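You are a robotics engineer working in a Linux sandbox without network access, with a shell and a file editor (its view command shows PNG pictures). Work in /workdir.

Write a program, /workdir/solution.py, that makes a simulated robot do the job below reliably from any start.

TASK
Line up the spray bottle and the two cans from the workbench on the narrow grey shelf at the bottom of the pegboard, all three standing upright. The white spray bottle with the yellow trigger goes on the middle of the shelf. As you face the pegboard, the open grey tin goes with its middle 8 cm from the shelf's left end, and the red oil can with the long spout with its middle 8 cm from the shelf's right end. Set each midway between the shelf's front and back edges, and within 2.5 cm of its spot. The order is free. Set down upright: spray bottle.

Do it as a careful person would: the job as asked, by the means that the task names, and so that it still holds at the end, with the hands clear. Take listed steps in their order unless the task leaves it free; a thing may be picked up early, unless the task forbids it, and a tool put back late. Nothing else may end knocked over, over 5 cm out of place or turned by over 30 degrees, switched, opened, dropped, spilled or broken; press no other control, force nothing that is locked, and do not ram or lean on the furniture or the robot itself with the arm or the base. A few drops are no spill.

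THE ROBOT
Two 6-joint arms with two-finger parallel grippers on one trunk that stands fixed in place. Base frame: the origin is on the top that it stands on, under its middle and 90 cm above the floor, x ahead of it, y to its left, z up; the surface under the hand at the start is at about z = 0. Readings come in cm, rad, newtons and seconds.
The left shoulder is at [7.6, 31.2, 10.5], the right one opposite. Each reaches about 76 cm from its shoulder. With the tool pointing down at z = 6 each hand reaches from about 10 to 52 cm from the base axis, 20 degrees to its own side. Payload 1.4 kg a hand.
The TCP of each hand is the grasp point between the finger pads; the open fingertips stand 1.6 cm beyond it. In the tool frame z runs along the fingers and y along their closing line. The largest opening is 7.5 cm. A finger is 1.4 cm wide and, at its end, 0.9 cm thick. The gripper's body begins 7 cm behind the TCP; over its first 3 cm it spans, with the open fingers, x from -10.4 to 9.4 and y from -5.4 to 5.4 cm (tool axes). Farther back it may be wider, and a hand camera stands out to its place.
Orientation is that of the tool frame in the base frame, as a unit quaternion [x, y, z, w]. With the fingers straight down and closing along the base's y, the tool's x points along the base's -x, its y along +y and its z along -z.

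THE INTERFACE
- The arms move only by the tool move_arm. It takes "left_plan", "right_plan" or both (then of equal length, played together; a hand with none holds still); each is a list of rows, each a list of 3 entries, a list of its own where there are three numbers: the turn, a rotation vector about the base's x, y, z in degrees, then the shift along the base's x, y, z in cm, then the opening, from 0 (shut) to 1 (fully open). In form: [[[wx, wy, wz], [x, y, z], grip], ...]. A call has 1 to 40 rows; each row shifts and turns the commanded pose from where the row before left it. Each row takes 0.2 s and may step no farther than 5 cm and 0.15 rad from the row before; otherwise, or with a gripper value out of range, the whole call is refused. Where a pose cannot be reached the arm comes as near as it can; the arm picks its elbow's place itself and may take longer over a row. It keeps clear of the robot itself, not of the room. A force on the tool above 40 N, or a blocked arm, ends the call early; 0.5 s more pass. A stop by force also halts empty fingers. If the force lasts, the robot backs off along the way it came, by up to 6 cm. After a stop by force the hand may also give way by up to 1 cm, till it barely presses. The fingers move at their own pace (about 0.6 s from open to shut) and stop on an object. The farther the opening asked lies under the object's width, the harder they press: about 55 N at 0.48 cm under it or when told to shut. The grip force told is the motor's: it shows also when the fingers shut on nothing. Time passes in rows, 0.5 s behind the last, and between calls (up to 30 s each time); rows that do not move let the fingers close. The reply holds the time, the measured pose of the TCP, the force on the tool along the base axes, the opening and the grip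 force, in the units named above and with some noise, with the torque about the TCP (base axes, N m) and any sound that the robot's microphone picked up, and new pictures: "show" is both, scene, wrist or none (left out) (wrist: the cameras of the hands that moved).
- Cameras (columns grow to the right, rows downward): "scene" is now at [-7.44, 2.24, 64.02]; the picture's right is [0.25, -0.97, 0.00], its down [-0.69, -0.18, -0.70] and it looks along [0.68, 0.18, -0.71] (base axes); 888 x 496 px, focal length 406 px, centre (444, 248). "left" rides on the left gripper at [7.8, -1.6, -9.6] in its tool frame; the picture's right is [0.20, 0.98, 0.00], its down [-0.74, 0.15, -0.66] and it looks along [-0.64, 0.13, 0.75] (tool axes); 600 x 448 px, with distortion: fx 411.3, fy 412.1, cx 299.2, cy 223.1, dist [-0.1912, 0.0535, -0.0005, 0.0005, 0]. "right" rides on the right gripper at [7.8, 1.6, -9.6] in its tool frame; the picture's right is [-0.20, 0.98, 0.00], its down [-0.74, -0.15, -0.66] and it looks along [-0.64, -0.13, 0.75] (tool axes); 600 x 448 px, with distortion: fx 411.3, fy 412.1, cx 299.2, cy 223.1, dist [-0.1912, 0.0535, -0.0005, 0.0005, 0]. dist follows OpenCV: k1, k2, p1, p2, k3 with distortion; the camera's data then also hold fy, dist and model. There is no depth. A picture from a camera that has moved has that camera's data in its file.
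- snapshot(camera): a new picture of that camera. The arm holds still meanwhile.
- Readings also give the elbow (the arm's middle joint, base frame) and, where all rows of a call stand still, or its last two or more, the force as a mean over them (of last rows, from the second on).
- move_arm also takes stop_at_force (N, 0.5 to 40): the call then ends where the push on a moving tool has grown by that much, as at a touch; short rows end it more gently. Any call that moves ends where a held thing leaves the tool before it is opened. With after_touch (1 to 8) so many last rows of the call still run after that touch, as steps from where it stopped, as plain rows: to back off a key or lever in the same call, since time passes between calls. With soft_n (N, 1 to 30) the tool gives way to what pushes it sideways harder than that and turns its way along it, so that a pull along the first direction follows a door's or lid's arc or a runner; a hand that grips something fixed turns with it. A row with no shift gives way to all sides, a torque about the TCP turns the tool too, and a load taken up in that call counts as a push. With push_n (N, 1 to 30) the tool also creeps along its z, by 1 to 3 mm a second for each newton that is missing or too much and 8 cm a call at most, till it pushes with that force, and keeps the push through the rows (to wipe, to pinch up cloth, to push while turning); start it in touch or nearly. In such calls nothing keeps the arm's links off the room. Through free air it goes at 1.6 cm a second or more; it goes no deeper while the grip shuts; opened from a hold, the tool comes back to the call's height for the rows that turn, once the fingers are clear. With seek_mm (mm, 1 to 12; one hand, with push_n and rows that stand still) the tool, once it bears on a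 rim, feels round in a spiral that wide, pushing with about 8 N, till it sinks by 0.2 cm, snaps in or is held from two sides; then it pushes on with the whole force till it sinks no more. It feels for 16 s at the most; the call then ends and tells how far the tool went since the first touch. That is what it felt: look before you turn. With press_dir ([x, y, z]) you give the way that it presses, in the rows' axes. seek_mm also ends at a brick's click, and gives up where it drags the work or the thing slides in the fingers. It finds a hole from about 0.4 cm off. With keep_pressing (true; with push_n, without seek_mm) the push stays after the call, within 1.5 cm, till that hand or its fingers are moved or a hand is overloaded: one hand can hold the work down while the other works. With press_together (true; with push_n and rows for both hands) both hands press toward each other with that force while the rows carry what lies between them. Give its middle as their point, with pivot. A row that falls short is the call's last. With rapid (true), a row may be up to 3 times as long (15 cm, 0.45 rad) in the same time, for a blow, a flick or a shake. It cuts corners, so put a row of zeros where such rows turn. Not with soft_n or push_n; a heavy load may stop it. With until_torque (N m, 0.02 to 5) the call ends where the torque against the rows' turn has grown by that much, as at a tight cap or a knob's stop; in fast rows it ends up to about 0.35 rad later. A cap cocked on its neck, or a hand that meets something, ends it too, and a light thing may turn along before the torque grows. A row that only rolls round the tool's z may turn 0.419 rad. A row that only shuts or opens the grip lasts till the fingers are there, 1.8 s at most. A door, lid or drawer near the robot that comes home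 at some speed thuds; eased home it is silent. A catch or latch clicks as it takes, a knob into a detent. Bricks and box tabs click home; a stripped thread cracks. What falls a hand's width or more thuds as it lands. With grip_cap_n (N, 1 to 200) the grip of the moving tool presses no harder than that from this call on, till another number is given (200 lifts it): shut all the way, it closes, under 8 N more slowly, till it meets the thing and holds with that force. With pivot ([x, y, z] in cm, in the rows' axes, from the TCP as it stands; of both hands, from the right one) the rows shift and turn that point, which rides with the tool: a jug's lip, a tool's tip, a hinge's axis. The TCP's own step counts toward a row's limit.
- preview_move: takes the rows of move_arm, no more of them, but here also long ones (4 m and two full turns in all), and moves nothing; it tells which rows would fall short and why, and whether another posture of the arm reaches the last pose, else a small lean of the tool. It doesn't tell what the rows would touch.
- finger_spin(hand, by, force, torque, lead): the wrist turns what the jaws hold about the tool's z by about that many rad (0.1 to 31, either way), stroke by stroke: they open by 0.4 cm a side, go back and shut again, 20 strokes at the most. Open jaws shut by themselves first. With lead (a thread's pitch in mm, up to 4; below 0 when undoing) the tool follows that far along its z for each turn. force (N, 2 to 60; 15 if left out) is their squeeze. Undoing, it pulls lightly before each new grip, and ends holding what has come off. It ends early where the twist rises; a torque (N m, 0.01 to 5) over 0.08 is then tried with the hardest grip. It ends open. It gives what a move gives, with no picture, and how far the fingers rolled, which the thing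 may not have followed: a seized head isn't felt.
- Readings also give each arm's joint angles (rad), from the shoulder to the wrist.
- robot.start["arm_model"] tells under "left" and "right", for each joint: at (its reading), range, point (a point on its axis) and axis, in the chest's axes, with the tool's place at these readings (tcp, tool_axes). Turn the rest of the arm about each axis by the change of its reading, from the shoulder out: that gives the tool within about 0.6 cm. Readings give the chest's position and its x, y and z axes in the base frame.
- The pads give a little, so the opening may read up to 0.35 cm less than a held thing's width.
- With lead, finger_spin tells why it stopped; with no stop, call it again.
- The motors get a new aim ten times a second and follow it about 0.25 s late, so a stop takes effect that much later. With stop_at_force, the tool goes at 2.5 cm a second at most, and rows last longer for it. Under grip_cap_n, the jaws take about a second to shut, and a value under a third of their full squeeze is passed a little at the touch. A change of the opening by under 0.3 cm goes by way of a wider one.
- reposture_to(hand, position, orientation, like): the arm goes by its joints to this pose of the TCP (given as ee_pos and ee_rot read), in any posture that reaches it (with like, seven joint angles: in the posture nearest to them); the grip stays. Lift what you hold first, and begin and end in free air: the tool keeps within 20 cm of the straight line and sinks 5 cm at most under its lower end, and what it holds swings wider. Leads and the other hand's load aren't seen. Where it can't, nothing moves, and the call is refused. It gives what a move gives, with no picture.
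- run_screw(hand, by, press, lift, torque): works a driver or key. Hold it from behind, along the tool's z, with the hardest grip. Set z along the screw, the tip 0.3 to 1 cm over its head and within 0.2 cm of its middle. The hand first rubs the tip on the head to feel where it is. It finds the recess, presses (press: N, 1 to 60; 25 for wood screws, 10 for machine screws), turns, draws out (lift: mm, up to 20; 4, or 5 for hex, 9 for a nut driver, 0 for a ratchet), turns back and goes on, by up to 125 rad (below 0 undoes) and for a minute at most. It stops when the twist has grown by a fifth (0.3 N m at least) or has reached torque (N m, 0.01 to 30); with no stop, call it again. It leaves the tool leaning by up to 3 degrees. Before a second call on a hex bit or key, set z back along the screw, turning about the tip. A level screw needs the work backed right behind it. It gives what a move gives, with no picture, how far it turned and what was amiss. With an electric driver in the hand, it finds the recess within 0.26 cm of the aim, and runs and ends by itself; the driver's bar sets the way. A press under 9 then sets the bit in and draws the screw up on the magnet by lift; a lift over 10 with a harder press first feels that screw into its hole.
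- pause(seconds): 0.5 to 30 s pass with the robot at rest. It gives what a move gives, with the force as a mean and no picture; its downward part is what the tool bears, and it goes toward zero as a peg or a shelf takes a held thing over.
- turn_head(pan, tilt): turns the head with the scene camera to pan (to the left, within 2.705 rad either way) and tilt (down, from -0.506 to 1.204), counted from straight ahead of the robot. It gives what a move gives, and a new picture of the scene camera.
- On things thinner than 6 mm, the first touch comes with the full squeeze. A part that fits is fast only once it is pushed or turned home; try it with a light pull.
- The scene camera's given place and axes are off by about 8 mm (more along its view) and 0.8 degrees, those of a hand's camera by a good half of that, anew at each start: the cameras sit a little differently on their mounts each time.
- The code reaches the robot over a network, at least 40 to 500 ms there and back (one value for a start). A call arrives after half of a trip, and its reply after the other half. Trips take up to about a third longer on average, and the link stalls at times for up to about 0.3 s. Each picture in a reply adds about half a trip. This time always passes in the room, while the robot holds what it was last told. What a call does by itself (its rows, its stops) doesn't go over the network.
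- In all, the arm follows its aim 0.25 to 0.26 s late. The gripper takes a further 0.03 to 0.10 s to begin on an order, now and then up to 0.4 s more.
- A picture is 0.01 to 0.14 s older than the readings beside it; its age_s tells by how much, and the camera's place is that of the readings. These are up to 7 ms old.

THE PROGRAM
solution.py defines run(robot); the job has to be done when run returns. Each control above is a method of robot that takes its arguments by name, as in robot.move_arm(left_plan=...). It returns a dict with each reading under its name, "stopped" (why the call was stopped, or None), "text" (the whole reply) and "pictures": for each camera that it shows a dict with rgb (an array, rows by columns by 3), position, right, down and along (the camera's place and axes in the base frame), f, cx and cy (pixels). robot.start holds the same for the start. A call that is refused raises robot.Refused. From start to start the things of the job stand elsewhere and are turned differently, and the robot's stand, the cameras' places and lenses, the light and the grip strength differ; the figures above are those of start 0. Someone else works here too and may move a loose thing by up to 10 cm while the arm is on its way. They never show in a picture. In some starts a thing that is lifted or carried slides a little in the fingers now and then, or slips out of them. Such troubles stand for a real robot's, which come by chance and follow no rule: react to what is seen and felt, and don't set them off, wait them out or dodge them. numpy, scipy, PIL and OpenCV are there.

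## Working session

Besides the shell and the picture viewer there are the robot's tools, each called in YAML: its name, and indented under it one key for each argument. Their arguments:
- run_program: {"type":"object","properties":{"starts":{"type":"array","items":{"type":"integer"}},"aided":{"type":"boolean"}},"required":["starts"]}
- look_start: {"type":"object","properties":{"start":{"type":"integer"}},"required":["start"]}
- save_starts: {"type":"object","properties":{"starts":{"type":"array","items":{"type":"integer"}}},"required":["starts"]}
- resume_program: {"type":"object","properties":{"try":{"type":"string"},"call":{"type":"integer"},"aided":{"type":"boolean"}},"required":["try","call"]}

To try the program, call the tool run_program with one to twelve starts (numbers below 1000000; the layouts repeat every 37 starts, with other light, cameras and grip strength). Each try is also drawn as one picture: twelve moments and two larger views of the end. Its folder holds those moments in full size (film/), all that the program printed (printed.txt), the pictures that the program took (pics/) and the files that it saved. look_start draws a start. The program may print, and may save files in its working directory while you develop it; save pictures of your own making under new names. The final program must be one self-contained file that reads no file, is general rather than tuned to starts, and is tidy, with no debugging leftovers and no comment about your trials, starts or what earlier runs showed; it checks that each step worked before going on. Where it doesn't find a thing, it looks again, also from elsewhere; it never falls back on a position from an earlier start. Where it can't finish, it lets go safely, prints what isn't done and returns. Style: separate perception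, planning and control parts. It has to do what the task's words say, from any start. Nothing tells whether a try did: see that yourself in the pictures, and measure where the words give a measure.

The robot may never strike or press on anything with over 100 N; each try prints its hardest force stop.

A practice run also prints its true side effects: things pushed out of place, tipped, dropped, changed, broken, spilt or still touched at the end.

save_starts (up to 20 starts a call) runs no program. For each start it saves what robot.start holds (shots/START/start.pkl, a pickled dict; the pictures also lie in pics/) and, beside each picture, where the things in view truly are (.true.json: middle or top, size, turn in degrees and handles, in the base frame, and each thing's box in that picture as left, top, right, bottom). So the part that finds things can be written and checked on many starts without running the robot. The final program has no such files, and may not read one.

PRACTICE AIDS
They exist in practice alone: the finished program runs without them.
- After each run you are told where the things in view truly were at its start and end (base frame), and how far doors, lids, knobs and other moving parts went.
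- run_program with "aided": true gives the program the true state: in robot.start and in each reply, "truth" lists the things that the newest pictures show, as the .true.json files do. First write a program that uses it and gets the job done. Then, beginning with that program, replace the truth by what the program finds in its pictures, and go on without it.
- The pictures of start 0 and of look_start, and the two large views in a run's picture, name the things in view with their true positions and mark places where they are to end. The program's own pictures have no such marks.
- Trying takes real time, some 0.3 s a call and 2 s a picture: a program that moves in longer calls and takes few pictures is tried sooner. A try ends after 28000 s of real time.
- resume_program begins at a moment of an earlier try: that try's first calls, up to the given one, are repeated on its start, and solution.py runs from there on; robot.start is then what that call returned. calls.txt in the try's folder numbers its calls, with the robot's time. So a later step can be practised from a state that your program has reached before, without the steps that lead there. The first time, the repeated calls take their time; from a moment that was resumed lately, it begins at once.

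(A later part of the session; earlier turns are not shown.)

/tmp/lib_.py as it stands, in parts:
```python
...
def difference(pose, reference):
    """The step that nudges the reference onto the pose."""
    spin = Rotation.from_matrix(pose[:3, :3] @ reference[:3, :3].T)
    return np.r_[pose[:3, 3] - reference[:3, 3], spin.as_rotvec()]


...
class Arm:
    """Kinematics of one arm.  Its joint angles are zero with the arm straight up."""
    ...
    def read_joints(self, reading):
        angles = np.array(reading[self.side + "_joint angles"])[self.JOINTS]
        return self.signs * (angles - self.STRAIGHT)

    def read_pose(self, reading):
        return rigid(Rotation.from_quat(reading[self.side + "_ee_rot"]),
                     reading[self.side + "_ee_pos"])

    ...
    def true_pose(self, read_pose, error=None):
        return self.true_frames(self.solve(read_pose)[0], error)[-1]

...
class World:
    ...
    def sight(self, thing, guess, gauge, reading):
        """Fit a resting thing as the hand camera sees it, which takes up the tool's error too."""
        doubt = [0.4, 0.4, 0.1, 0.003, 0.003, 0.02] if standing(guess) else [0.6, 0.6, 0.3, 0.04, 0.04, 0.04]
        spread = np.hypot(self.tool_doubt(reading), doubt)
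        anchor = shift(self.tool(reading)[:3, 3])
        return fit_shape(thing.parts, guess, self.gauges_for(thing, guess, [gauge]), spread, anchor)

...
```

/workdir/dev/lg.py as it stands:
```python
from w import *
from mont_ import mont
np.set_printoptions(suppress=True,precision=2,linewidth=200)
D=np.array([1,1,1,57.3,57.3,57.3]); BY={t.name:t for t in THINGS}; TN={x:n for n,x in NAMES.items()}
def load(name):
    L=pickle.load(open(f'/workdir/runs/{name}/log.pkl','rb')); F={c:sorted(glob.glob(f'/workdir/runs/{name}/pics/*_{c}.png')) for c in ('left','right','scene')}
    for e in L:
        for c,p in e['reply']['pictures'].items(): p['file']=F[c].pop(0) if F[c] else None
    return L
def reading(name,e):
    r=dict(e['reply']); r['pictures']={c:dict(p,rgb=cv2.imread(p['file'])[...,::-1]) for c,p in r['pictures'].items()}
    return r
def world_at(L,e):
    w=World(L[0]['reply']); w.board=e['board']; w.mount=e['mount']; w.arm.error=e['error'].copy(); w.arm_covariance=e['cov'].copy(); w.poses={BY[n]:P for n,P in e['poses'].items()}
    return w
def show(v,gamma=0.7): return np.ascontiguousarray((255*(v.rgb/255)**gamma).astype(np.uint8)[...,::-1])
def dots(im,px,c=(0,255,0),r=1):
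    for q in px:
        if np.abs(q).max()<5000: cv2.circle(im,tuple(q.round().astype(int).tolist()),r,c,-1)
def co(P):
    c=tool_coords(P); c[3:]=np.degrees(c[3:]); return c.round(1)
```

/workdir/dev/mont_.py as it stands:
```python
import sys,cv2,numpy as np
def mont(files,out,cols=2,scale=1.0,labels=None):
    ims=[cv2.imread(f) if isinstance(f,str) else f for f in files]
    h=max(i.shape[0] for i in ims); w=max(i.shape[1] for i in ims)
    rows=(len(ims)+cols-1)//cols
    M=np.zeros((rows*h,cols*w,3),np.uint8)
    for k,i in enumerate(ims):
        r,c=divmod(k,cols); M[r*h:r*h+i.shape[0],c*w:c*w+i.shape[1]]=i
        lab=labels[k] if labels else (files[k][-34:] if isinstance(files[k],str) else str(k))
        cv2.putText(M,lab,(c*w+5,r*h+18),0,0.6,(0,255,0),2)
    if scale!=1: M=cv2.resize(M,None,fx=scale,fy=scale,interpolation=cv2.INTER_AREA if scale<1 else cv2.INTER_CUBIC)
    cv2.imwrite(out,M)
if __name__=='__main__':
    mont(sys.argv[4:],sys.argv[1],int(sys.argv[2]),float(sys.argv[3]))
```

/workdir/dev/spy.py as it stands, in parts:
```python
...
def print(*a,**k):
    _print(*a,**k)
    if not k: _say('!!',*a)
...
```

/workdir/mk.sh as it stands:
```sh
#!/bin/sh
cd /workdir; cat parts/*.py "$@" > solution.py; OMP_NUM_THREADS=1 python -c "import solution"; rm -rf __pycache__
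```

```bash
cd /workdir/dev; export OMP_NUM_THREADS=1 PYTHONPATH=.:$PYTHONPATH; python sm.py 040 | cut -c1-260; cat > /tmp/t.py <<'EOF'
from lg import *
import re
for d in sorted(glob.glob('/workdir/runs/040_start*')):
    name=d.split('/')[-1]; L=pickle.load(open(d+'/log.pkl','rb')); arm=Arm(L[0]['reply'],'left'); A=[]
    for e,f in zip(L[1:],L[2:]):
        if 'left' in e['reply']['pictures'] and e['grip'] is not None:
            P=arm.read_pose(e['reply']); dd=difference(arm.true_pose(P,f['error']),arm.true_pose(P,e['error']))
            A.append((np.degrees(np.linalg.norm(dd[3:])),np.linalg.norm(dd[:3]),abs(np.degrees(arm.read_joints(e['reply'])[4]))*(e['thing'][:3]=='spr')))
    E=[np.abs(np.array(m.split(),float)).max() for m in re.findall(r'sight(?:_held)? .*? err \[(.*?)\].*\d\](?! OLD)',open(d+'/log.txt').read())]
    print(name,'max update deg, cm, bottle q4',np.max(A,0).round(1),'worst fit errors',np.sort(E)[-3:])
EOF
python /tmp/t.py
```

```text
# 040_start209 t399 n 177 gre [-0.2  0.   0. ] spr [-0.7  0.   0.1] oil [0.2 0.1 0.1]
    7:spr z14 p-4 49:gre z5 p33 84:gre z5 p33 128:oil z10 p10
# 040_start210 t317 n 152 gre [ 0.1 -0.1  0. ] spr [-0.7  0.2  0.1] oil [0.4 0.  0.1]
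    7:gre z5 p33 50:spr z14 p-0 100:oil z10 p10
# 040_start211 t338 n 150 gre [0.2 0.  0. ] spr [-0.5 -0.2  0.1] oil [0.3 0.1 0.1]
    7:spr z14 p-7 55:gre z5 p30 101:oil z10 p15
# 040_start212 t356 n 151 gre [-0.1 -0.2  0. ] spr [-0.6  0.   0.1] oil [0.  0.  0.1]
    7:spr z14 p-0 50:gre z5 p36 96:oil z10 p15
# 040_start213 t460 n 187 gre [0. 0. 0.] spr [-0.5  0.2  0.1] oil [0.3 0.1 0.1]
    5:gre z5 p36 46:oil z10 p10 94:spr z20 p45 STG 137:spr z14 p-7
# 040_start214 t355 n 157 gre [0.2 0.1 0. ] spr [-0.4  0.1  0.1] oil [0.5 0.  0.1]
    7:spr z14 p-7 59:gre z5 p33 104:oil z10 p15
# 040_start245 t356 n 170 gre [ 0.1 -0.1  0. ] spr [-0.5  0.3  0.1] oil [0.2 0.  0.1]
    7:oil z10 p15 [29 oil can has slid in the fingers.] 55:spr z14 p-7 104:gre z5 p27 [123 Looking again: a move ended early (stopped] [124 grey tin is not in the fingers.] [127 grey tin is not where it was thought to be] 129:gre z5 p27
# 040_start282 t368 n 147 gre [-0.2 -0.1  0. ] spr [-0.6 -0.1  0.1] oil [0.4 0.2 0.1]
    7:oil z10 p15 53:spr z14 p-7 100:gre z5 p27
040_start209 max update deg, cm, bottle q4 [ 0.7  0.3 37.8] worst fit errors [0.24 0.27 0.29]
040_start210 max update deg, cm, bottle q4 [ 1.9  0.5 60.4] worst fit errors [0.24 0.26 0.27]
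040_start211 max update deg, cm, bottle q4 [ 0.6  0.3 24. ] worst fit errors [0.32 0.34 0.37]
040_start212 max update deg, cm, bottle q4 [ 0.7  0.4 40.3] worst fit errors [0.65 0.69 0.95]
040_start213 max update deg, cm, bottle q4 [ 0.4  0.3 39.2] worst fit errors [0.33 0.34 0.37]
040_start214 max update deg, cm, bottle q4 [ 0.7  0.4 43.1] worst fit errors [0.4  0.46 0.47]
040_start245 max update deg, cm, bottle q4 [ 0.7  0.3 21.7] worst fit errors [0.37 0.43 0.44]
040_start282 max update deg, cm, bottle q4 [ 0.5  0.3 30.3] worst fit errors [0.29 0.35 0.4 ]
```

```bash
cd /workdir; diff -r dev/bak/parts_037 parts; tail -3 solution.py | cut -c1-100
```

```text
diff -r dev/bak/parts_037/24_world.py parts/24_world.py
36a37,38
>         self.past_errors = []       # the arm's errors at the looks since the holes were last counted anew
>         self.swinging = False       # whether the last look found the wrist far from where it was thought
50a53
>         self.past_errors = []
107,108c110,112
<         expected = camera(self.arm.error)
<         slopes = error_slopes(camera, self.arm.error)
---
>         # The holes are counted from the arm's usual error, which a passing swing of the wrist barely alters.
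>         before, usual = self.arm.error, camera(np.mean(self.past_errors or [self.arm.error], axis=0))
>         slopes = error_slopes(camera, before)
110c114
<         view.pose = self.board @ expected
---
>         view.pose = self.board @ usual
112c116
<         found = register(view, expected, np.sqrt(np.diag(spread)[1:3]) + 0.2, clutter)
---
>         found = register(view, usual, np.sqrt(np.diag(spread)[1:3]) + 0.2, clutter)
116d119
<             before = self.arm.error
120a124,125
>             self.past_errors.append(self.arm.error)
>         self.swinging = np.linalg.norm(difference(camera(self.arm.error), camera(before))[3:]) > deg(2.0)
diff -r dev/bak/parts_037/30_plan.py parts/30_plan.py
478a479,481
>         if space.handled is BOTTLE:
>             # So heavy a load swings where the wrist is bent far sideways.
>             weight = weight + 10 * ramp(np.abs(arm.joints_for(tools)[0][:, 4]), deg(45), deg(70))
diff -r dev/bak/parts_037/50_job.py parts/50_job.py
46c46
<         if self.world.tool_doubt(self.hand.reading)[:3].max() > 0.35:
---
>         if self.world.swinging or self.world.tool_doubt(self.hand.reading)[:3].max() > 0.35:
    try: _run(_Spy(robot))
    except Exception: _say(traceback.format_exc()); raise
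    finally: pickle.dump(_log,open('log.pkl','wb'))
```

```bash
cd /workdir; ./mk.sh; rm -rf dev/bak/parts_041; cp -r parts dev/bak/parts_041; cp solution.py dev/bak/final_041.py; wc -l solution.py; grep -c "truth\|pickle\|open(\|_Spy" solution.py; awk 'length>112' solution.py | wc -l; tail -12 solution.py; python -m pyflakes solution.py 2>&1 | head
```

```text
2005 solution.py
0
0
        self.survey()


def run(robot):
    job = Job(robot)
    try:
        job.run()
    except Mishap as mishap:
        print(f"Stopped: {mishap}.")
    for thing in THINGS:
        if not in_place(job.world, thing):
            print(f"Not done: the {thing.name} does not stand on its spot.")
python3.13: No module named pyflakes
```

run_program:
  starts: [215,216,217,218,219,220,221,222,223,224,225,226]

```text
start 215: the program ran to its end; ended at 561 s after 218 calls; force stops 0; side effects: none; picture: runs/041_start215/film.png
truly, at the start (base frame, cm): degreaser spray bottle middle [28.5, 18.5, 11.2], turned 0.0 degrees; pegboard shelf top [47.7, 32.0, 25.8], turned -90.0 degrees; nut tin middle [34.4, 36.6, 3.0], turned -98.0 degrees; oil can middle [42.6, -1.3, 9.4], turned 165.0 degrees; bench scale middle [42.3, -35.0, 0.9], turned -90.0 degrees; clogged sanding disc middle [25.0, -19.5, 0.1], turned -60.0 degrees; bench scale tare button middle [33.7, -40.5, 1.9], slid to -0.0 (shut 0.0, open 0.2); degreaser spray bottle trigger middle [25.4, 18.5, 18.0], turned to -0.0 degrees (shut 0.0, open 20.0)
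truly, at the end (base frame, cm): degreaser spray bottle middle [47.1, 32.0, 37.0], turned 6.0 degrees; pegboard shelf top [47.7, 32.0, 25.8], turned -90.0 degrees; nut tin middle [48.1, 47.8, 28.8], turned -74.0 degrees; oil can middle [47.9, 16.0, 35.2], turned -149.0 degrees; bench scale middle [42.3, -35.0, 0.9], turned -90.0 degrees; clogged sanding disc middle [25.0, -19.5, 0.1], turned -60.0 degrees; bench scale tare button middle [33.7, -40.5, 1.9], slid to -0.0 (shut 0.0, open 0.2); degreaser spray bottle trigger middle [44.0, 31.7, 43.8], turned to -0.0 degrees (shut 0.0, open 20.0); masking tape middle [50.2, 63.8, 61.8], turned 79.0 degrees; blue backing pad middle [42.3, -32.0, 55.0], turned 30.0 degrees
truly, parts that move: bench scale tare button slides from 0 (shut) to 2 (open) mm: -0 at the start, -0 to -0 on the way, -0 at the end; degreaser spray bottle trigger turns from 0 (shut) to 20 (open) degrees: -0 at the start, -0 to -0 on the way, -0 at the end
Looking again: a move ended early (stopped in row 9 (left hand): the held thing left the tool; the commanded pose is now the measured one).
Looking again: the spray bottle is not in the fingers.
Looking again: the spray bottle is not where it was thought to be.

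start 216: the program ran to its end; ended at 367 s after 171 calls; force stops 0; side effects: none; picture: runs/041_start216/film.png
truly, at the start (base frame, cm): degreaser spray bottle middle [36.1, 20.7, 11.2], turned 0.0 degrees; nut tin middle [34.9, 46.1, 3.0], turned -84.0 degrees; oil can middle [47.2, 4.4, 9.4], turned -75.0 degrees; degreaser spray bottle trigger middle [33.0, 20.7, 18.0], turned to -0.0 degrees (shut 0.0, open 20.0); bench scale tare button middle [38.7, -35.5, 1.9], slid to -0.0 (shut 0.0, open 0.2); bench scale middle [47.3, -30.0, 0.9], turned -90.0 degrees; clogged sanding disc middle [30.0, -14.5, 0.1], turned -60.0 degrees; ink pad lid middle [36.6, -48.9, 0.2], turned to 180.0 degrees (shut 0.0, open 180.0); blue backing pad middle [47.3, -27.0, 55.0], turned 30.0 degrees
truly, at the end (base frame, cm): degreaser spray bottle middle [51.4, 36.6, 37.0], turned -4.0 degrees; nut tin middle [52.9, 53.0, 28.8], turned -96.0 degrees; oil can middle [53.6, 21.1, 35.2], turned -60.0 degrees; bench scale tare button middle [38.7, -35.5, 1.9], slid to -0.0 (shut 0.0, open 0.2); bench scale middle [47.3, -30.0, 0.9], turned -90.0 degrees; clogged sanding disc middle [30.0, -14.5, 0.1], turned -60.0 degrees; ink pad lid middle [36.6, -48.9, 0.2], turned to 180.0 degrees (shut 0.0, open 180.0); degreaser spray bottle trigger middle [48.4, 36.8, 43.8], turned to -0.0 degrees (shut 0.0, open 20.0); blue backing pad middle [47.3, -27.0, 55.0], turned 30.0 degrees
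truly, parts that move: degreaser spray bottle trigger turns from 0 (shut) to 20 (open) degrees: -0 at the start, -0 to -0 on the way, -0 at the end; bench scale tare button slides from 0 (shut) to 2 (open) mm: -0 at the start, -0 to -0 on the way, -0 at the end; ink pad lid turns from 0 (shut) to 180 (open) degrees: 180 at the start, 180 to 180 on the way, 180 at the end
Looking again: the oil can has slid in the fingers.
Looking again: the oil can has slid in the fingers.

start 217: the program ran to its end; ended at 540 s after 241 calls; force stops 0; side effects: none; picture: runs/041_start217/film.png
truly, at the start (base frame, cm): degreaser spray bottle middle [48.2, 9.2, 11.2], turned 0.0 degrees; pegboard shelf top [52.7, 27.0, 25.8], turned -90.0 degrees; nut tin middle [33.3, 24.2, 3.0], turned 8.0 degrees; oil can middle [41.2, -6.2, 9.4], turned -84.0 degrees; clogged sanding disc middle [30.0, -24.5, 0.1], turned -60.0 degrees; bench scale middle [47.3, -40.0, 0.9], turned -90.0 degrees; bench scale tare button middle [38.7, -45.5, 1.9], slid to -0.0 (shut 0.0, open 0.2); socket switch middle [58.4, -45.5, 18.7], turned to -7.0 degrees (shut -7.0, open 7.0); degreaser spray bottle trigger middle [45.1, 9.2, 18.0], turned to -0.0 degrees (shut 0.0, open 20.0); ink pad lid middle [36.6, -58.9, 0.2], turned to 180.0 degrees (shut 0.0, open 180.0); rubber stamp middle [26.8, -63.0, 3.9], turned -90.0 degrees; ink pad middle [36.6, -66.0, 0.7], turned 0.0 degrees; blue backing pad middle [47.3, -37.0, 55.0], turned 30.0 degrees
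truly, at the end (base frame, cm): degreaser spray bottle middle [52.1, 26.9, 37.0], turned 0.0 degrees; pegboard shelf top [52.7, 27.0, 25.8], turned -90.0 degrees; nut tin middle [52.3, 42.9, 28.8], turned 136.0 degrees; oil can middle [53.2, 11.3, 35.2], turned -51.0 degrees; clogged sanding disc middle [30.0, -24.5, 0.1], turned -60.0 degrees; bench scale middle [47.3, -40.0, 0.9], turned -90.0 degrees; bench scale tare button middle [38.7, -45.5, 1.9], slid to -0.0 (shut 0.0, open 0.2); socket switch middle [58.4, -45.5, 18.7], turned to -7.0 degrees (shut -7.0, open 7.0); second socket switch middle [58.4, -48.5, 18.7], turned to 7.0 degrees (shut -7.0, open 7.0); degreaser spray bottle trigger middle [49.0, 26.9, 43.8], turned to -0.0 degrees (shut 0.0, open 20.0)
truly, parts that move: bench scale tare button slides from 0 (shut) to 2 (open) mm: -0 at the start, -0 to -0 on the way, -0 at the end; socket switch turns from -7 (shut) to 7 (open) degrees: -7 at the start, -7 to -7 on the way, -7 at the end; degreaser spray bottle trigger turns from 0 (shut) to 20 (open) degrees: -0 at the start, -0 to -0 on the way, -0 at the end; ink pad lid turns from 0 (shut) to 180 (open) degrees: 180 at the start, 180 to 180 on the way, 180 at the end; second socket switch turns from -7 (shut) to 7 (open) degrees: 7 at the start, 7 to 7 on the way, 7 at the end
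Looking again: a move ended early (stopped in row 9 (left hand): the held thing left the tool; the commanded pose is now the measured one).
Looking again: the grey tin is not in the fingers.
Looking again: the grey tin is not where it was thought to be.
Looking again: the grey tin cannot be set down as it is held.
Looking again: the oil can has slid in the fingers.

start 218: the program ran to its end; ended at 336 s after 147 calls; force stops 0; side effects: none; picture: runs/041_start218/film.png
truly, at the start (base frame, cm): degreaser spray bottle middle [44.5, 12.8, 11.2], turned 0.0 degrees; pegboard shelf top [47.7, 22.0, 25.8], turned -90.0 degrees; nut tin middle [24.3, 21.3, 3.0], turned -90.0 degrees; oil can middle [42.1, -6.9, 9.4], turned -107.0 degrees; clogged sanding disc middle [25.0, -29.5, 0.1], turned -60.0 degrees; bench scale middle [42.3, -45.0, 0.9], turned -90.0 degrees; bench scale tare button middle [33.7, -50.5, 1.9], slid to -0.0 (shut 0.0, open 0.2); degreaser spray bottle trigger middle [41.4, 12.8, 18.0], turned to -0.0 degrees (shut 0.0, open 20.0)
truly, at the end (base frame, cm): degreaser spray bottle middle [47.2, 22.1, 37.0], turned -5.0 degrees; pegboard shelf top [47.7, 22.0, 25.8], turned -90.0 degrees; nut tin middle [48.2, 38.0, 28.8], turned -11.0 degrees; oil can middle [47.8, 6.1, 35.2], turned -65.0 degrees; clogged sanding disc middle [25.0, -29.5, 0.1], turned -60.0 degrees; bench scale middle [42.3, -45.0, 0.9], turned -90.0 degrees; bench scale tare button middle [33.7, -50.5, 1.9], slid to -0.0 (shut 0.0, open 0.2); degreaser spray bottle trigger middle [44.2, 22.4, 43.8], turned to -0.0 degrees (shut 0.0, open 20.0)
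truly, parts that move: bench scale tare button slides from 0 (shut) to 2 (open) mm: -0 at the start, -0 to -0 on the way, -0 at the end; degreaser spray bottle trigger turns from 0 (shut) to 20 (open) degrees: -0 at the start, -0 to -0 on the way, -0 at the end; socket switch turns from -7 (shut) to 7 (open) degrees: -7 at the start, -7 to -7 on the way, -7 at the end; second socket switch turns from -7 (shut) to 7 (open) degrees: 7 at the start, 7 to 7 on the way, 7 at the end; ink pad lid turns from 0 (shut) to 180 (open) degrees: 180 at the start, 180 to 180 on the way, 180 at the end

start 219: the program ran to its end; ended at 522 s after 195 calls; force stops 0; side effects: oil can tipped; picture: runs/041_start219/film.png
truly, at the start (base frame, cm): degreaser spray bottle middle [25.1, 35.8, 11.2], turned 0.0 degrees; nut tin middle [53.2, 46.5, 3.0], turned -92.0 degrees; oil can middle [30.2, 16.6, 9.4], turned -16.0 degrees; bench scale tare button middle [38.7, -35.5, 1.9], slid to -0.0 (shut 0.0, open 0.2); bench scale middle [47.3, -30.0, 0.9], turned -90.0 degrees; clogged sanding disc middle [30.0, -14.5, 0.1], turned -60.0 degrees; ink pad lid middle [36.6, -48.9, 0.2], turned to 180.0 degrees (shut 0.0, open 180.0); ink pad middle [36.6, -56.0, 0.7], turned 0.0 degrees
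truly, at the end (base frame, cm): degreaser spray bottle middle [52.0, 37.0, 37.0], turned 3.0 degrees; pegboard shelf top [52.7, 37.0, 25.8], turned -90.0 degrees; nut tin middle [53.1, 52.7, 28.8], turned -83.0 degrees; oil can middle [57.9, 32.0, 1.8], turned 136.0 degrees; bench scale tare button middle [38.7, -35.5, 1.9], slid to -0.0 (shut 0.0, open 0.2); bench scale middle [47.3, -30.0, 0.9], turned -90.0 degrees; clogged sanding disc middle [30.0, -14.5, 0.1], turned -60.0 degrees; ink pad lid middle [36.6, -48.9, 0.2], turned to 180.0 degrees (shut 0.0, open 180.0); degreaser spray bottle trigger middle [49.0, 36.8, 43.8], turned to -0.0 degrees (shut 0.0, open 20.0); ink pad middle [36.6, -56.0, 0.7], turned 0.0 degrees; blue backing pad middle [47.3, -27.0, 55.0], turned 30.0 degrees
truly, parts that move: bench scale tare button slides from 0 (shut) to 2 (open) mm: -0 at the start, -0 to -0 on the way, -0 at the end; ink pad lid turns from 0 (shut) to 180 (open) degrees: 180 at the start, 180 to 180 on the way, 180 at the end; degreaser spray bottle trigger turns from 0 (shut) to 20 (open) degrees: -0 at the start, -0 to -0 on the way, -0 at the end; socket switch turns from -7 (shut) to 7 (open) degrees: -7 at the start, -7 to -7 on the way, -7 at the end; second socket switch turns from -7 (shut) to 7 (open) degrees: 7 at the start, 7 to 7 on the way, 7 at the end
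Looking again: a move ended early (stopped in row 9 (left hand): the held thing left the tool; the commanded pose is now the measured one).
Looking again: the oil can is not in the fingers.
Looking again: the oil can is not where it was thought to be.
Looking again: the grey tin is not where it was thought to be.
Looking again: what is left is out of sight or out of reach.
Looking again: what is left is out of sight or out of reach.
Looking again: what is left is out of sight or out of reach.
Not done: the oil can does not stand on its spot.

start 220: the program ran to its end; ended at 336 s after 167 calls; force stops 0; side effects: none; picture: runs/041_start220/film.png
truly, at the start (base frame, cm): degreaser spray bottle middle [47.4, 15.3, 11.2], turned 0.0 degrees; pegboard shelf top [52.7, 27.0, 25.8], turned -90.0 degrees; nut tin middle [49.6, 26.5, 3.0], turned -174.0 degrees; oil can middle [48.5, -2.7, 9.4], turned -96.0 degrees; clogged sanding disc middle [30.0, -24.5, 0.1], turned -60.0 degrees; bench scale middle [47.3, -40.0, 0.9], turned -90.0 degrees; bench scale tare button middle [38.7, -45.5, 1.9], slid to -0.0 (shut 0.0, open 0.2); degreaser spray bottle trigger middle [44.3, 15.3, 18.0], turned to -0.0 degrees (shut 0.0, open 20.0)
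truly, at the end (base frame, cm): degreaser spray bottle middle [52.1, 27.1, 37.0], turned -1.0 degrees; pegboard shelf top [52.7, 27.0, 25.8], turned -90.0 degrees; nut tin middle [52.8, 42.8, 28.8], turned -164.0 degrees; oil can middle [53.0, 11.0, 35.2], turned -59.0 degrees; clogged sanding disc middle [30.0, -24.5, 0.1], turned -60.0 degrees; bench scale middle [47.3, -40.0, 0.9], turned -90.0 degrees; bench scale tare button middle [38.7, -45.5, 1.9], slid to -0.0 (shut 0.0, open 0.2); socket switch middle [58.4, -45.5, 18.7], turned to -7.0 degrees (shut -7.0, open 7.0); degreaser spray bottle trigger middle [49.1, 27.1, 43.8], turned to -0.0 degrees (shut 0.0, open 20.0); masking tape middle [55.2, 58.8, 61.8], turned 79.0 degrees
truly, parts that move: bench scale tare button slides from 0 (shut) to 2 (open) mm: -0 at the start, -0 to -0 on the way, -0 at the end; degreaser spray bottle trigger turns from 0 (shut) to 20 (open) degrees: -0 at the start, -0 to -0 on the way, -0 at the end; socket switch turns from -7 (shut) to 7 (open) degrees: -7 at the start, -7 to -7 on the way, -7 at the end
Looking again: the grey tin is not where it was thought to be.

start 221: the program ran to its end; ended at 367 s after 169 calls; force stops 0; side effects: none; picture: runs/041_start221/film.png
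truly, at the start (base frame, cm): degreaser spray bottle middle [31.9, 15.6, 11.2], turned 0.0 degrees; pegboard shelf top [47.7, 32.0, 25.8], turned -90.0 degrees; nut tin middle [28.5, 40.7, 3.0], turned -177.0 degrees; oil can middle [45.3, 11.8, 9.4], turned 95.0 degrees; bench scale middle [42.3, -35.0, 0.9], turned -90.0 degrees; clogged sanding disc middle [25.0, -19.5, 0.1], turned -60.0 degrees; bench scale tare button middle [33.7, -40.5, 1.9], slid to -0.0 (shut 0.0, open 0.2); degreaser spray bottle trigger middle [28.8, 15.6, 18.0], turned to -0.0 degrees (shut 0.0, open 20.0)
truly, at the end (base frame, cm): degreaser spray bottle middle [47.2, 32.1, 37.0], turned 0.0 degrees; pegboard shelf top [47.7, 32.0, 25.8], turned -90.0 degrees; nut tin middle [48.0, 47.7, 28.8], turned -165.0 degrees; oil can middle [47.8, 16.1, 35.2], turned 151.0 degrees; bench scale middle [42.3, -35.0, 0.9], turned -90.0 degrees; clogged sanding disc middle [25.0, -19.5, 0.1], turned -60.0 degrees; bench scale tare button middle [33.7, -40.5, 1.9], slid to -0.0 (shut 0.0, open 0.2); degreaser spray bottle trigger middle [44.2, 32.1, 43.8], turned to -0.0 degrees (shut 0.0, open 20.0)
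truly, parts that move: bench scale tare button slides from 0 (shut) to 2 (open) mm: -0 at the start, -0 to -0 on the way, -0 at the end; degreaser spray bottle trigger turns from 0 (shut) to 20 (open) degrees: -0 at the start, -0 to -0 on the way, -0 at the end
Looking again: a move ended early (stopped in row 10 (left hand): the held thing left the tool; the commanded pose is now the measured one).
Looking again: the grey tin is not in the fingers.
Looking again: the grey tin is not where it was thought to be.

start 222: the program ran to its end; ended at 424 s after 186 calls; force stops 0; side effects: none; picture: runs/041_start222/film.png
truly, at the start (base frame, cm): degreaser spray bottle middle [33.8, 23.0, 11.2], turned 4.0 degrees; pegboard shelf top [47.7, 27.0, 25.8], turned -90.0 degrees; nut tin middle [46.8, 35.2, 3.0], turned 96.0 degrees; oil can middle [33.8, -3.0, 9.4], turned -1.0 degrees; clogged sanding disc middle [25.0, -24.5, 0.1], turned -60.0 degrees; bench scale middle [42.3, -40.0, 0.9], turned -90.0 degrees; bench scale tare button middle [33.7, -45.5, 1.9], slid to -0.0 (shut 0.0, open 0.2); degreaser spray bottle trigger middle [30.7, 22.7, 18.0], turned to -0.0 degrees (shut 0.0, open 20.0); ink pad lid middle [31.6, -58.9, 0.2], turned to 180.0 degrees (shut 0.0, open 180.0)
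truly, at the end (base frame, cm): degreaser spray bottle middle [47.4, 26.8, 37.0], turned 0.0 degrees; pegboard shelf top [47.7, 27.0, 25.8], turned -90.0 degrees; nut tin middle [48.2, 43.0, 28.8], turned 102.0 degrees; oil can middle [48.0, 11.1, 35.2], turned 70.0 degrees; clogged sanding disc middle [25.0, -24.5, 0.1], turned -60.0 degrees; bench scale middle [42.3, -40.0, 0.9], turned -90.0 degrees; bench scale tare button middle [33.7, -45.5, 1.9], slid to -0.0 (shut 0.0, open 0.2); degreaser spray bottle trigger middle [44.3, 26.8, 43.8], turned to -0.0 degrees (shut 0.0, open 20.0); ink pad lid middle [31.6, -58.9, 0.2], turned to 180.0 degrees (shut 0.0, open 180.0); masking tape middle [50.2, 58.7, 61.8], turned 79.0 degrees; blue backing pad middle [42.3, -37.0, 55.0], turned 30.0 degrees
truly, parts that move: bench scale tare button slides from 0 (shut) to 2 (open) mm: -0 at the start, -0 to -0 on the way, -0 at the end; degreaser spray bottle trigger turns from 0 (shut) to 20 (open) degrees: -0 at the start, -0 to -0 on the way, -0 at the end; ink pad lid turns from 0 (shut) to 180 (open) degrees: 180 at the start, 180 to 180 on the way, 180 at the end; socket switch turns from -7 (shut) to 7 (open) degrees: -7 at the start, -7 to -7 on the way, -7 at the end; second socket switch turns from -7 (shut) to 7 (open) degrees: 7 at the start, 7 to 7 on the way, 7 at the end

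start 223: the program ran to its end; ended at 366 s after 142 calls; force stops 0; side effects: none; picture: runs/041_start223/film.png
truly, at the start (base frame, cm): degreaser spray bottle middle [31.9, 17.1, 11.2], turned 0.0 degrees; pegboard shelf top [47.7, 32.0, 25.8], turned -90.0 degrees; nut tin middle [44.0, 29.2, 3.0], turned 88.0 degrees; oil can middle [49.3, 7.3, 9.4], turned 174.0 degrees; bench scale middle [42.3, -35.0, 0.9], turned -90.0 degrees; clogged sanding disc middle [25.0, -19.5, 0.1], turned -60.0 degrees; bench scale tare button middle [33.7, -40.5, 1.9], slid to -0.0 (shut 0.0, open 0.2); degreaser spray bottle trigger middle [28.8, 17.1, 18.0], turned to -0.0 degrees (shut 0.0, open 20.0); ink pad lid middle [31.6, -53.9, 0.2], turned to 180.0 degrees (shut 0.0, open 180.0); rubber stamp middle [21.8, -58.0, 3.9], turned -90.0 degrees; ink pad middle [31.6, -61.0, 0.7], turned 0.0 degrees; blue backing pad middle [42.3, -32.0, 55.0], turned 30.0 degrees
truly, at the end (base frame, cm): degreaser spray bottle middle [47.0, 32.1, 37.0], turned -8.0 degrees; pegboard shelf top [47.7, 32.0, 25.8], turned -90.0 degrees; nut tin middle [47.9, 48.0, 28.8], turned 92.0 degrees; oil can middle [47.9, 16.1, 35.2], turned -148.0 degrees; bench scale middle [42.3, -35.0, 0.9], turned -90.0 degrees; clogged sanding disc middle [25.0, -19.5, 0.1], turned -60.0 degrees; bench scale tare button middle [33.7, -40.5, 1.9], slid to -0.0 (shut 0.0, open 0.2); socket switch middle [53.4, -40.5, 18.7], turned to -7.0 degrees (shut -7.0, open 7.0); degreaser spray bottle trigger middle [43.9, 32.5, 43.8], turned to -0.0 degrees (shut 0.0, open 20.0); masking tape middle [50.2, 63.8, 61.8], turned 79.0 degrees; blue backing pad middle [42.3, -32.0,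 55.0], turned 30.0 degrees
truly, parts that move: bench scale tare button slides from 0 (shut) to 2 (open) mm: -0 at the start, -0 to -0 on the way, -0 at the end; degreaser spray bottle trigger turns from 0 (shut) to 20 (open) degrees: -0 at the start, -0 to -0 on the way, -0 at the end; ink pad lid turns from 0 (shut) to 180 (open) degrees: 180 at the start, 180 to 180 on the way, 180 at the end; socket switch turns from -7 (shut) to 7 (open) degrees: -7 at the start, -7 to -7 on the way, -7 at the end

start 224: the program ran to its end; ended at 408 s after 196 calls; force stops 0; side effects: none; picture: runs/041_start224/film.png
truly, at the start (base frame, cm): degreaser spray bottle middle [30.2, 19.8, 11.2], turned 0.0 degrees; pegboard shelf top [52.7, 27.0, 25.8], turned -90.0 degrees; nut tin middle [41.2, 31.4, 3.0], turned -81.0 degrees; oil can middle [48.0, 11.7, 9.4], turned -105.0 degrees; degreaser spray bottle trigger middle [27.1, 19.8, 18.0], turned to -0.0 degrees (shut 0.0, open 20.0); clogged sanding disc middle [30.0, -24.5, 0.1], turned -60.0 degrees; bench scale middle [47.3, -40.0, 0.9], turned -90.0 degrees; bench scale tare button middle [38.7, -45.5, 1.9], slid to -0.0 (shut 0.0, open 0.2); socket switch middle [58.4, -45.5, 18.7], turned to -7.0 degrees (shut -7.0, open 7.0); ink pad lid middle [36.6, -58.9, 0.2], turned to 180.0 degrees (shut 0.0, open 180.0)
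truly, at the end (base frame, cm): degreaser spray bottle middle [52.2, 26.7, 37.0], turned 7.0 degrees; pegboard shelf top [52.7, 27.0, 25.8], turned -90.0 degrees; nut tin middle [53.0, 42.9, 28.8], turned -65.0 degrees; oil can middle [53.3, 11.3, 35.2], turned -136.0 degrees; clogged sanding disc middle [30.0, -24.5, 0.1], turned -60.0 degrees; bench scale middle [47.3, -40.0, 0.9], turned -90.0 degrees; bench scale tare button middle [38.7, -45.5, 1.9], slid to -0.0 (shut 0.0, open 0.2); socket switch middle [58.4, -45.5, 18.7], turned to -7.0 degrees (shut -7.0, open 7.0); ink pad lid middle [36.6, -58.9, 0.2], turned to 180.0 degrees (shut 0.0, open 180.0); degreaser spray bottle trigger middle [49.1, 26.4, 43.8], turned to -0.0 degrees (shut 0.0, open 20.0); masking tape middle [55.2, 58.8, 61.8], turned 79.0 degrees
truly, parts that move: degreaser spray bottle trigger turns from 0 (shut) to 20 (open) degrees: -0 at the start, -0 to -0 on the way, -0 at the end; bench scale tare button slides from 0 (shut) to 2 (open) mm: -0 at the start, -0 to -0 on the way, -0 at the end; socket switch turns from -7 (shut) to 7 (open) degrees: -7 at the start, -7 to -7 on the way, -7 at the end; ink pad lid turns from 0 (shut) to 180 (open) degrees: 180 at the start, 180 to 180 on the way, 180 at the end
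Looking again: the oil can has slid in the fingers.

start 225: the program ran to its end; ended at 406 s after 194 calls; force stops 0; side effects: none; picture: runs/041_start225/film.png
truly, at the start (base frame, cm): degreaser spray bottle middle [22.6, 15.9, 11.2], turned 0.0 degrees; pegboard shelf top [47.7, 22.0, 25.8], turned -90.0 degrees; nut tin middle [48.3, 23.4, 3.0], turned 178.0 degrees; oil can middle [36.3, -8.9, 9.4], turned -92.0 degrees; clogged sanding disc middle [25.0, -29.5, 0.1], turned -60.0 degrees; bench scale middle [42.3, -45.0, 0.9], turned -90.0 degrees; bench scale tare button middle [33.7, -50.5, 1.9], slid to -0.0 (shut 0.0, open 0.2); degreaser spray bottle trigger middle [19.5, 15.9, 18.0], turned to -0.0 degrees (shut 0.0, open 20.0); rubber stamp middle [21.8, -68.0, 3.9], turned -90.0 degrees; blue backing pad middle [42.3, -42.0, 55.0], turned 30.0 degrees
truly, at the end (base frame, cm): degreaser spray bottle middle [47.0, 22.2, 37.0], turned -10.0 degrees; pegboard shelf top [47.7, 22.0, 25.8], turned -90.0 degrees; nut tin middle [48.3, 37.9, 28.8], turned 136.0 degrees; oil can middle [47.8, 6.0, 35.2], turned -72.0 degrees; clogged sanding disc middle [25.0, -29.5, 0.1], turned -60.0 degrees; bench scale middle [42.3, -45.0, 0.9], turned -90.0 degrees; bench scale tare button middle [33.7, -50.5, 1.9], slid to -0.0 (shut 0.0, open 0.2); degreaser spray bottle trigger middle [44.0, 22.7, 43.8], turned to -0.0 degrees (shut 0.0, open 20.0); masking tape middle [50.2, 53.8, 61.8], turned 79.0 degrees
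truly, parts that move: bench scale tare button slides from 0 (shut) to 2 (open) mm: -0 at the start, -0 to -0 on the way, -0 at the end; degreaser spray bottle trigger turns from 0 (shut) to 20 (open) degrees: -0 at the start, -0 to -0 on the way, -0 at the end; socket switch turns from -7 (shut) to 7 (open) degrees: -7 at the start, -7 to -7 on the way, -7 at the end
Looking again: the grey tin has slid in the fingers.

start 226: the program ran to its end; ended at 359 s after 144 calls; force stops 0; side effects: none; picture: runs/041_start226/film.png
truly, at the start (base frame, cm): degreaser spray bottle middle [40.2, 18.2, 11.2], turned 0.0 degrees; pegboard shelf top [52.7, 27.0, 25.8], turned -90.0 degrees; nut tin middle [38.1, 29.1, 3.0], turned 172.0 degrees; oil can middle [46.2, 7.3, 9.4], turned -74.0 degrees; degreaser spray bottle trigger middle [37.1, 18.2, 18.0], turned to -0.0 degrees (shut 0.0, open 20.0); clogged sanding disc middle [30.0, -24.5, 0.1], turned -60.0 degrees; bench scale middle [47.3, -40.0, 0.9], turned -90.0 degrees; bench scale tare button middle [38.7, -45.5, 1.9], slid to -0.0 (shut 0.0, open 0.2); socket switch middle [58.4, -45.5, 18.7], turned to -7.0 degrees (shut -7.0, open 7.0); ink pad lid middle [36.6, -58.9, 0.2], turned to 180.0 degrees (shut 0.0, open 180.0); rubber stamp middle [26.8, -63.0, 3.9], turned -90.0 degrees; ink pad middle [36.6, -66.0, 0.7], turned 0.0 degrees; blue backing pad middle [47.3, -37.0, 55.0], turned 30.0 degrees
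truly, at the end (base frame, cm): degreaser spray bottle middle [52.1, 27.2, 37.0], turned 0.0 degrees; pegboard shelf top [52.7, 27.0, 25.8], turned -90.0 degrees; nut tin middle [52.8, 43.0, 28.8], turned -167.0 degrees; oil can middle [53.0, 10.9, 35.2], turned -72.0 degrees; clogged sanding disc middle [30.0, -24.5, 0.1], turned -60.0 degrees; bench scale middle [47.3, -40.0, 0.9], turned -90.0 degrees; bench scale tare button middle [38.7, -45.5, 1.9], slid to -0.0 (shut 0.0, open 0.2); socket switch middle [58.4, -45.5, 18.7], turned to -7.0 degrees (shut -7.0, open 7.0); degreaser spray bottle trigger middle [49.1, 27.2, 43.8], turned to -0.0 degrees (shut 0.0, open 20.0); blue backing pad middle [47.3, -37.0, 55.0], turned 30.0 degrees; masking tape middle [55.2, 58.8, 61.8], turned 79.0 degrees
truly, parts that move: degreaser spray bottle trigger turns from 0 (shut) to 20 (open) degrees: -0 at the start, -0 to -0 on the way, -0 at the end; bench scale tare button slides from 0 (shut) to 2 (open) mm: -0 at the start, -0 to -0 on the way, -0 at the end; socket switch turns from -7 (shut) to 7 (open) degrees: -7 at the start, -7 to -7 on the way, -7 at the end; ink pad lid turns from 0 (shut) to 180 (open) degrees: 180 at the start, 180 to 180 on the way, 180 at the end
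```

```bash
cd /workdir && wc -l solution.py && cmp solution.py dev/bak/final_041.py && ls runs | tail -14 && ls runs/041_start219 runs/041_start219/film && cat runs/041_start219/printed.txt && cat runs/041_start219/calls.txt | cut -c1-160
```

```text
2005 solution.py
040_start245
040_start282
041_start215
041_start216
041_start217
041_start218
041_start219
041_start220
041_start221
041_start222
041_start223
041_start224
041_start225
041_start226
runs/041_start219:
calls.txt
film
film.png
pics
printed.txt
solution.py

runs/041_start219/film:
00_0s.png
01_66s.png
02_164s.png
03_239s.png
04_324s.png
05_365s.png
06_411s.png
07_448s.png
08_468s.png
09_485s.png
10_508s.png
11_522s.png
Looking again: a move ended early (stopped in row 9 (left hand): the held thing left the tool; the commanded pose is now the measured one).
Looking again: the oil can is not in the fingers.
Looking again: the oil can is not where it was thought to be.
Looking again: the grey tin is not where it was thought to be.
Looking again: what is left is out of sight or out of reach.
Looking again: what is left is out of sight or out of reach.
Looking again: what is left is out of sight or out of reach.
Not done: the oil can does not stand on its spot.
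1 1.4 s turn_head
2 5.6 s move_arm
3 7.9 s move_arm
4 8.9 s move_arm
5 11.3 s move_arm
6 12.2 s move_arm
7 14.5 s move_arm
8 15.4 s move_arm
9 16.6 s move_arm
10 45.5 s move_arm
11 48.5 s move_arm
12 49.4 s move_arm
13 53.0 s move_arm
14 53.9 s move_arm
15 59.3 s move_arm
16 60.2 s move_arm
17 65.4 s move_arm
18 66.3 s move_arm
19 70.9 s move_arm
20 72.8 s move_arm
21 73.7 s move_arm
22 76.3 s move_arm
23 77.3 s move_arm
24 79.3 s move_arm
25 80.3 s move_arm
26 82.3 s move_arm
27 83.2 s move_arm
28 86.1 s move_arm
29 87.1 s move_arm
30 91.7 s move_arm
31 92.6 s move_arm
32 98.5 s move_arm
33 99.4 s move_arm
34 105.4 s move_arm
35 106.3 s move_arm
36 110.9 s move_arm
37 111.9 s move_arm
38 114.6 s move_arm
39 115.5 s move_arm
40 119.6 s move_arm
41 120.5 s move_arm
42 123.9 s move_arm
43 124.7 s move_arm
44 156.4 s move_arm
45 159.0 s move_arm
46 160.0 s move_arm
47 163.3 s move_arm
48 164.2 s move_arm
49 166.9 s move_arm
50 169.0 s move_arm
51 169.9 s move_arm
52 172.3 s move_arm
53 173.2 s move_arm
54 175.3 s move_arm
55 176.3 s move_arm
56 179.6 s move_arm
57 180.5 s move_arm
58 185.7 s move_arm
59 186.6 s move_arm
60 191.2 s move_arm
61 192.1 s move_arm
62 196.0 s move_arm
63 197.3 s move_arm
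64 198.2 s move_arm
65 201.4 s move_arm
66 203.7 s move_arm
67 204.6 s move_arm
68 209.0 s move_arm
69 212.1 s move_arm
70 213.8 s move_arm
71 216.2 s move_arm
72 217.1 s move_arm
73 220.6 s move_arm
74 221.5 s move_arm
75 229.9 s move_arm
76 230.8 s move_arm
77 234.4 s move_arm
78 235.3 s move_arm
79 238.6 s move_arm
80 239.4 s move_arm
81 246.1 s turn_head
82 253.3 s turn_head
83 259.9 s turn_head
84 266.0 s turn_head
85 272.4 s turn_head
86 279.4 s turn_head
87 280.8 s move_arm
88 283.5 s move_arm
89 284.5 s move_arm
90 288.5 s move_arm
91 289.4 s move_arm
92 294.2 s move_arm
93 295.1 s move_arm
94 298.6 s move_arm
95 299.5 s move_arm
96 302.7 s move_arm
97 304.8 s move_arm
98 306.2 s move_arm
99 307.6 s move_arm
100 308.9 s move_arm
101 309.8 s move_arm
102 312.4 s move_arm
103 313.3 s move_arm
104 315.2 s move_arm
105 316.1 s move_arm
106 319.3 s move_arm
107 320.6 s move_arm
108 322.0 s move_arm
109 323.3 s move_arm
110 324.2 s move_arm
111 329.4 s move_arm
112 330.8 s move_arm
113 331.7 s move_arm
114 336.2 s move_arm
115 337.1 s move_arm
116 341.7 s move_arm
117 342.7 s move_arm
118 349.3 s move_arm
119 350.6 s move_arm
120 351.5 s move_arm
121 354.9 s move_arm
122 356.2 s move_arm
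123 357.1 s move_arm
124 360.9 s move_arm
125 363.9 s move_arm
126 364.8 s move_arm
127 367.6 s move_arm
128 370.5 s move_arm
129 372.8 s move_arm
130 373.8 s move_arm
131 377.1 s move_arm
132 378.1 s move_arm
133 381.5 s move_arm
134 382.5 s move_arm
135 389.6 s move_arm
136 392.5 s move_arm
137 393.4 s move_arm
138 396.8 s move_arm
139 397.7 s move_arm
140 401.2 s move_arm
141 402.2 s move_arm
142 406.0 s move_arm
143 406.9 s move_arm
144 410.3 s move_arm
145 411.2 s move_arm
146 414.4 s move_arm
147 415.3 s move_arm
148 417.4 s move_arm
149 420.3 s move_arm
150 421.3 s move_arm
151 424.4 s move_arm
152 425.3 s move_arm
153 428.4 s move_arm
154 429.3 s move_arm
155 432.2 s move_arm
156 433.1 s move_arm
157 435.8 s move_arm
158 437.9 s move_arm
159 438.8 s move_arm
160 441.4 s move_arm
161 442.4 s move_arm
162 444.0 s move_arm
163 444.9 s move_arm
164 447.3 s move_arm
165 448.2 s move_arm
166 452.2 s move_arm
167 453.2 s move_arm
168 456.8 s move_arm
169 457.7 s move_arm
170 461.8 s move_arm
171 462.7 s move_arm
172 466.6 s move_arm
173 467.5 s move_arm
174 471.7 s move_arm
175 472.7 s move_arm
176 478.6 s move_arm
177 479.5 s move_arm
178 482.8 s move_arm
179 484.2 s move_arm
180 485.1 s move_arm
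181 488.8 s move_arm
182 490.6 s move_arm
183 491.5 s move_arm
184 494.0 s move_arm
185 497.1 s move_arm
186 499.7 s move_arm
187 500.7 s move_arm
188 503.6 s move_arm
189 504.5 s move_arm
190 507.6 s move_arm
191 508.5 s move_arm
192 514.7 s move_arm
193 515.6 s move_arm
194 521.0 s move_arm
195 521.9 s move_arm
```

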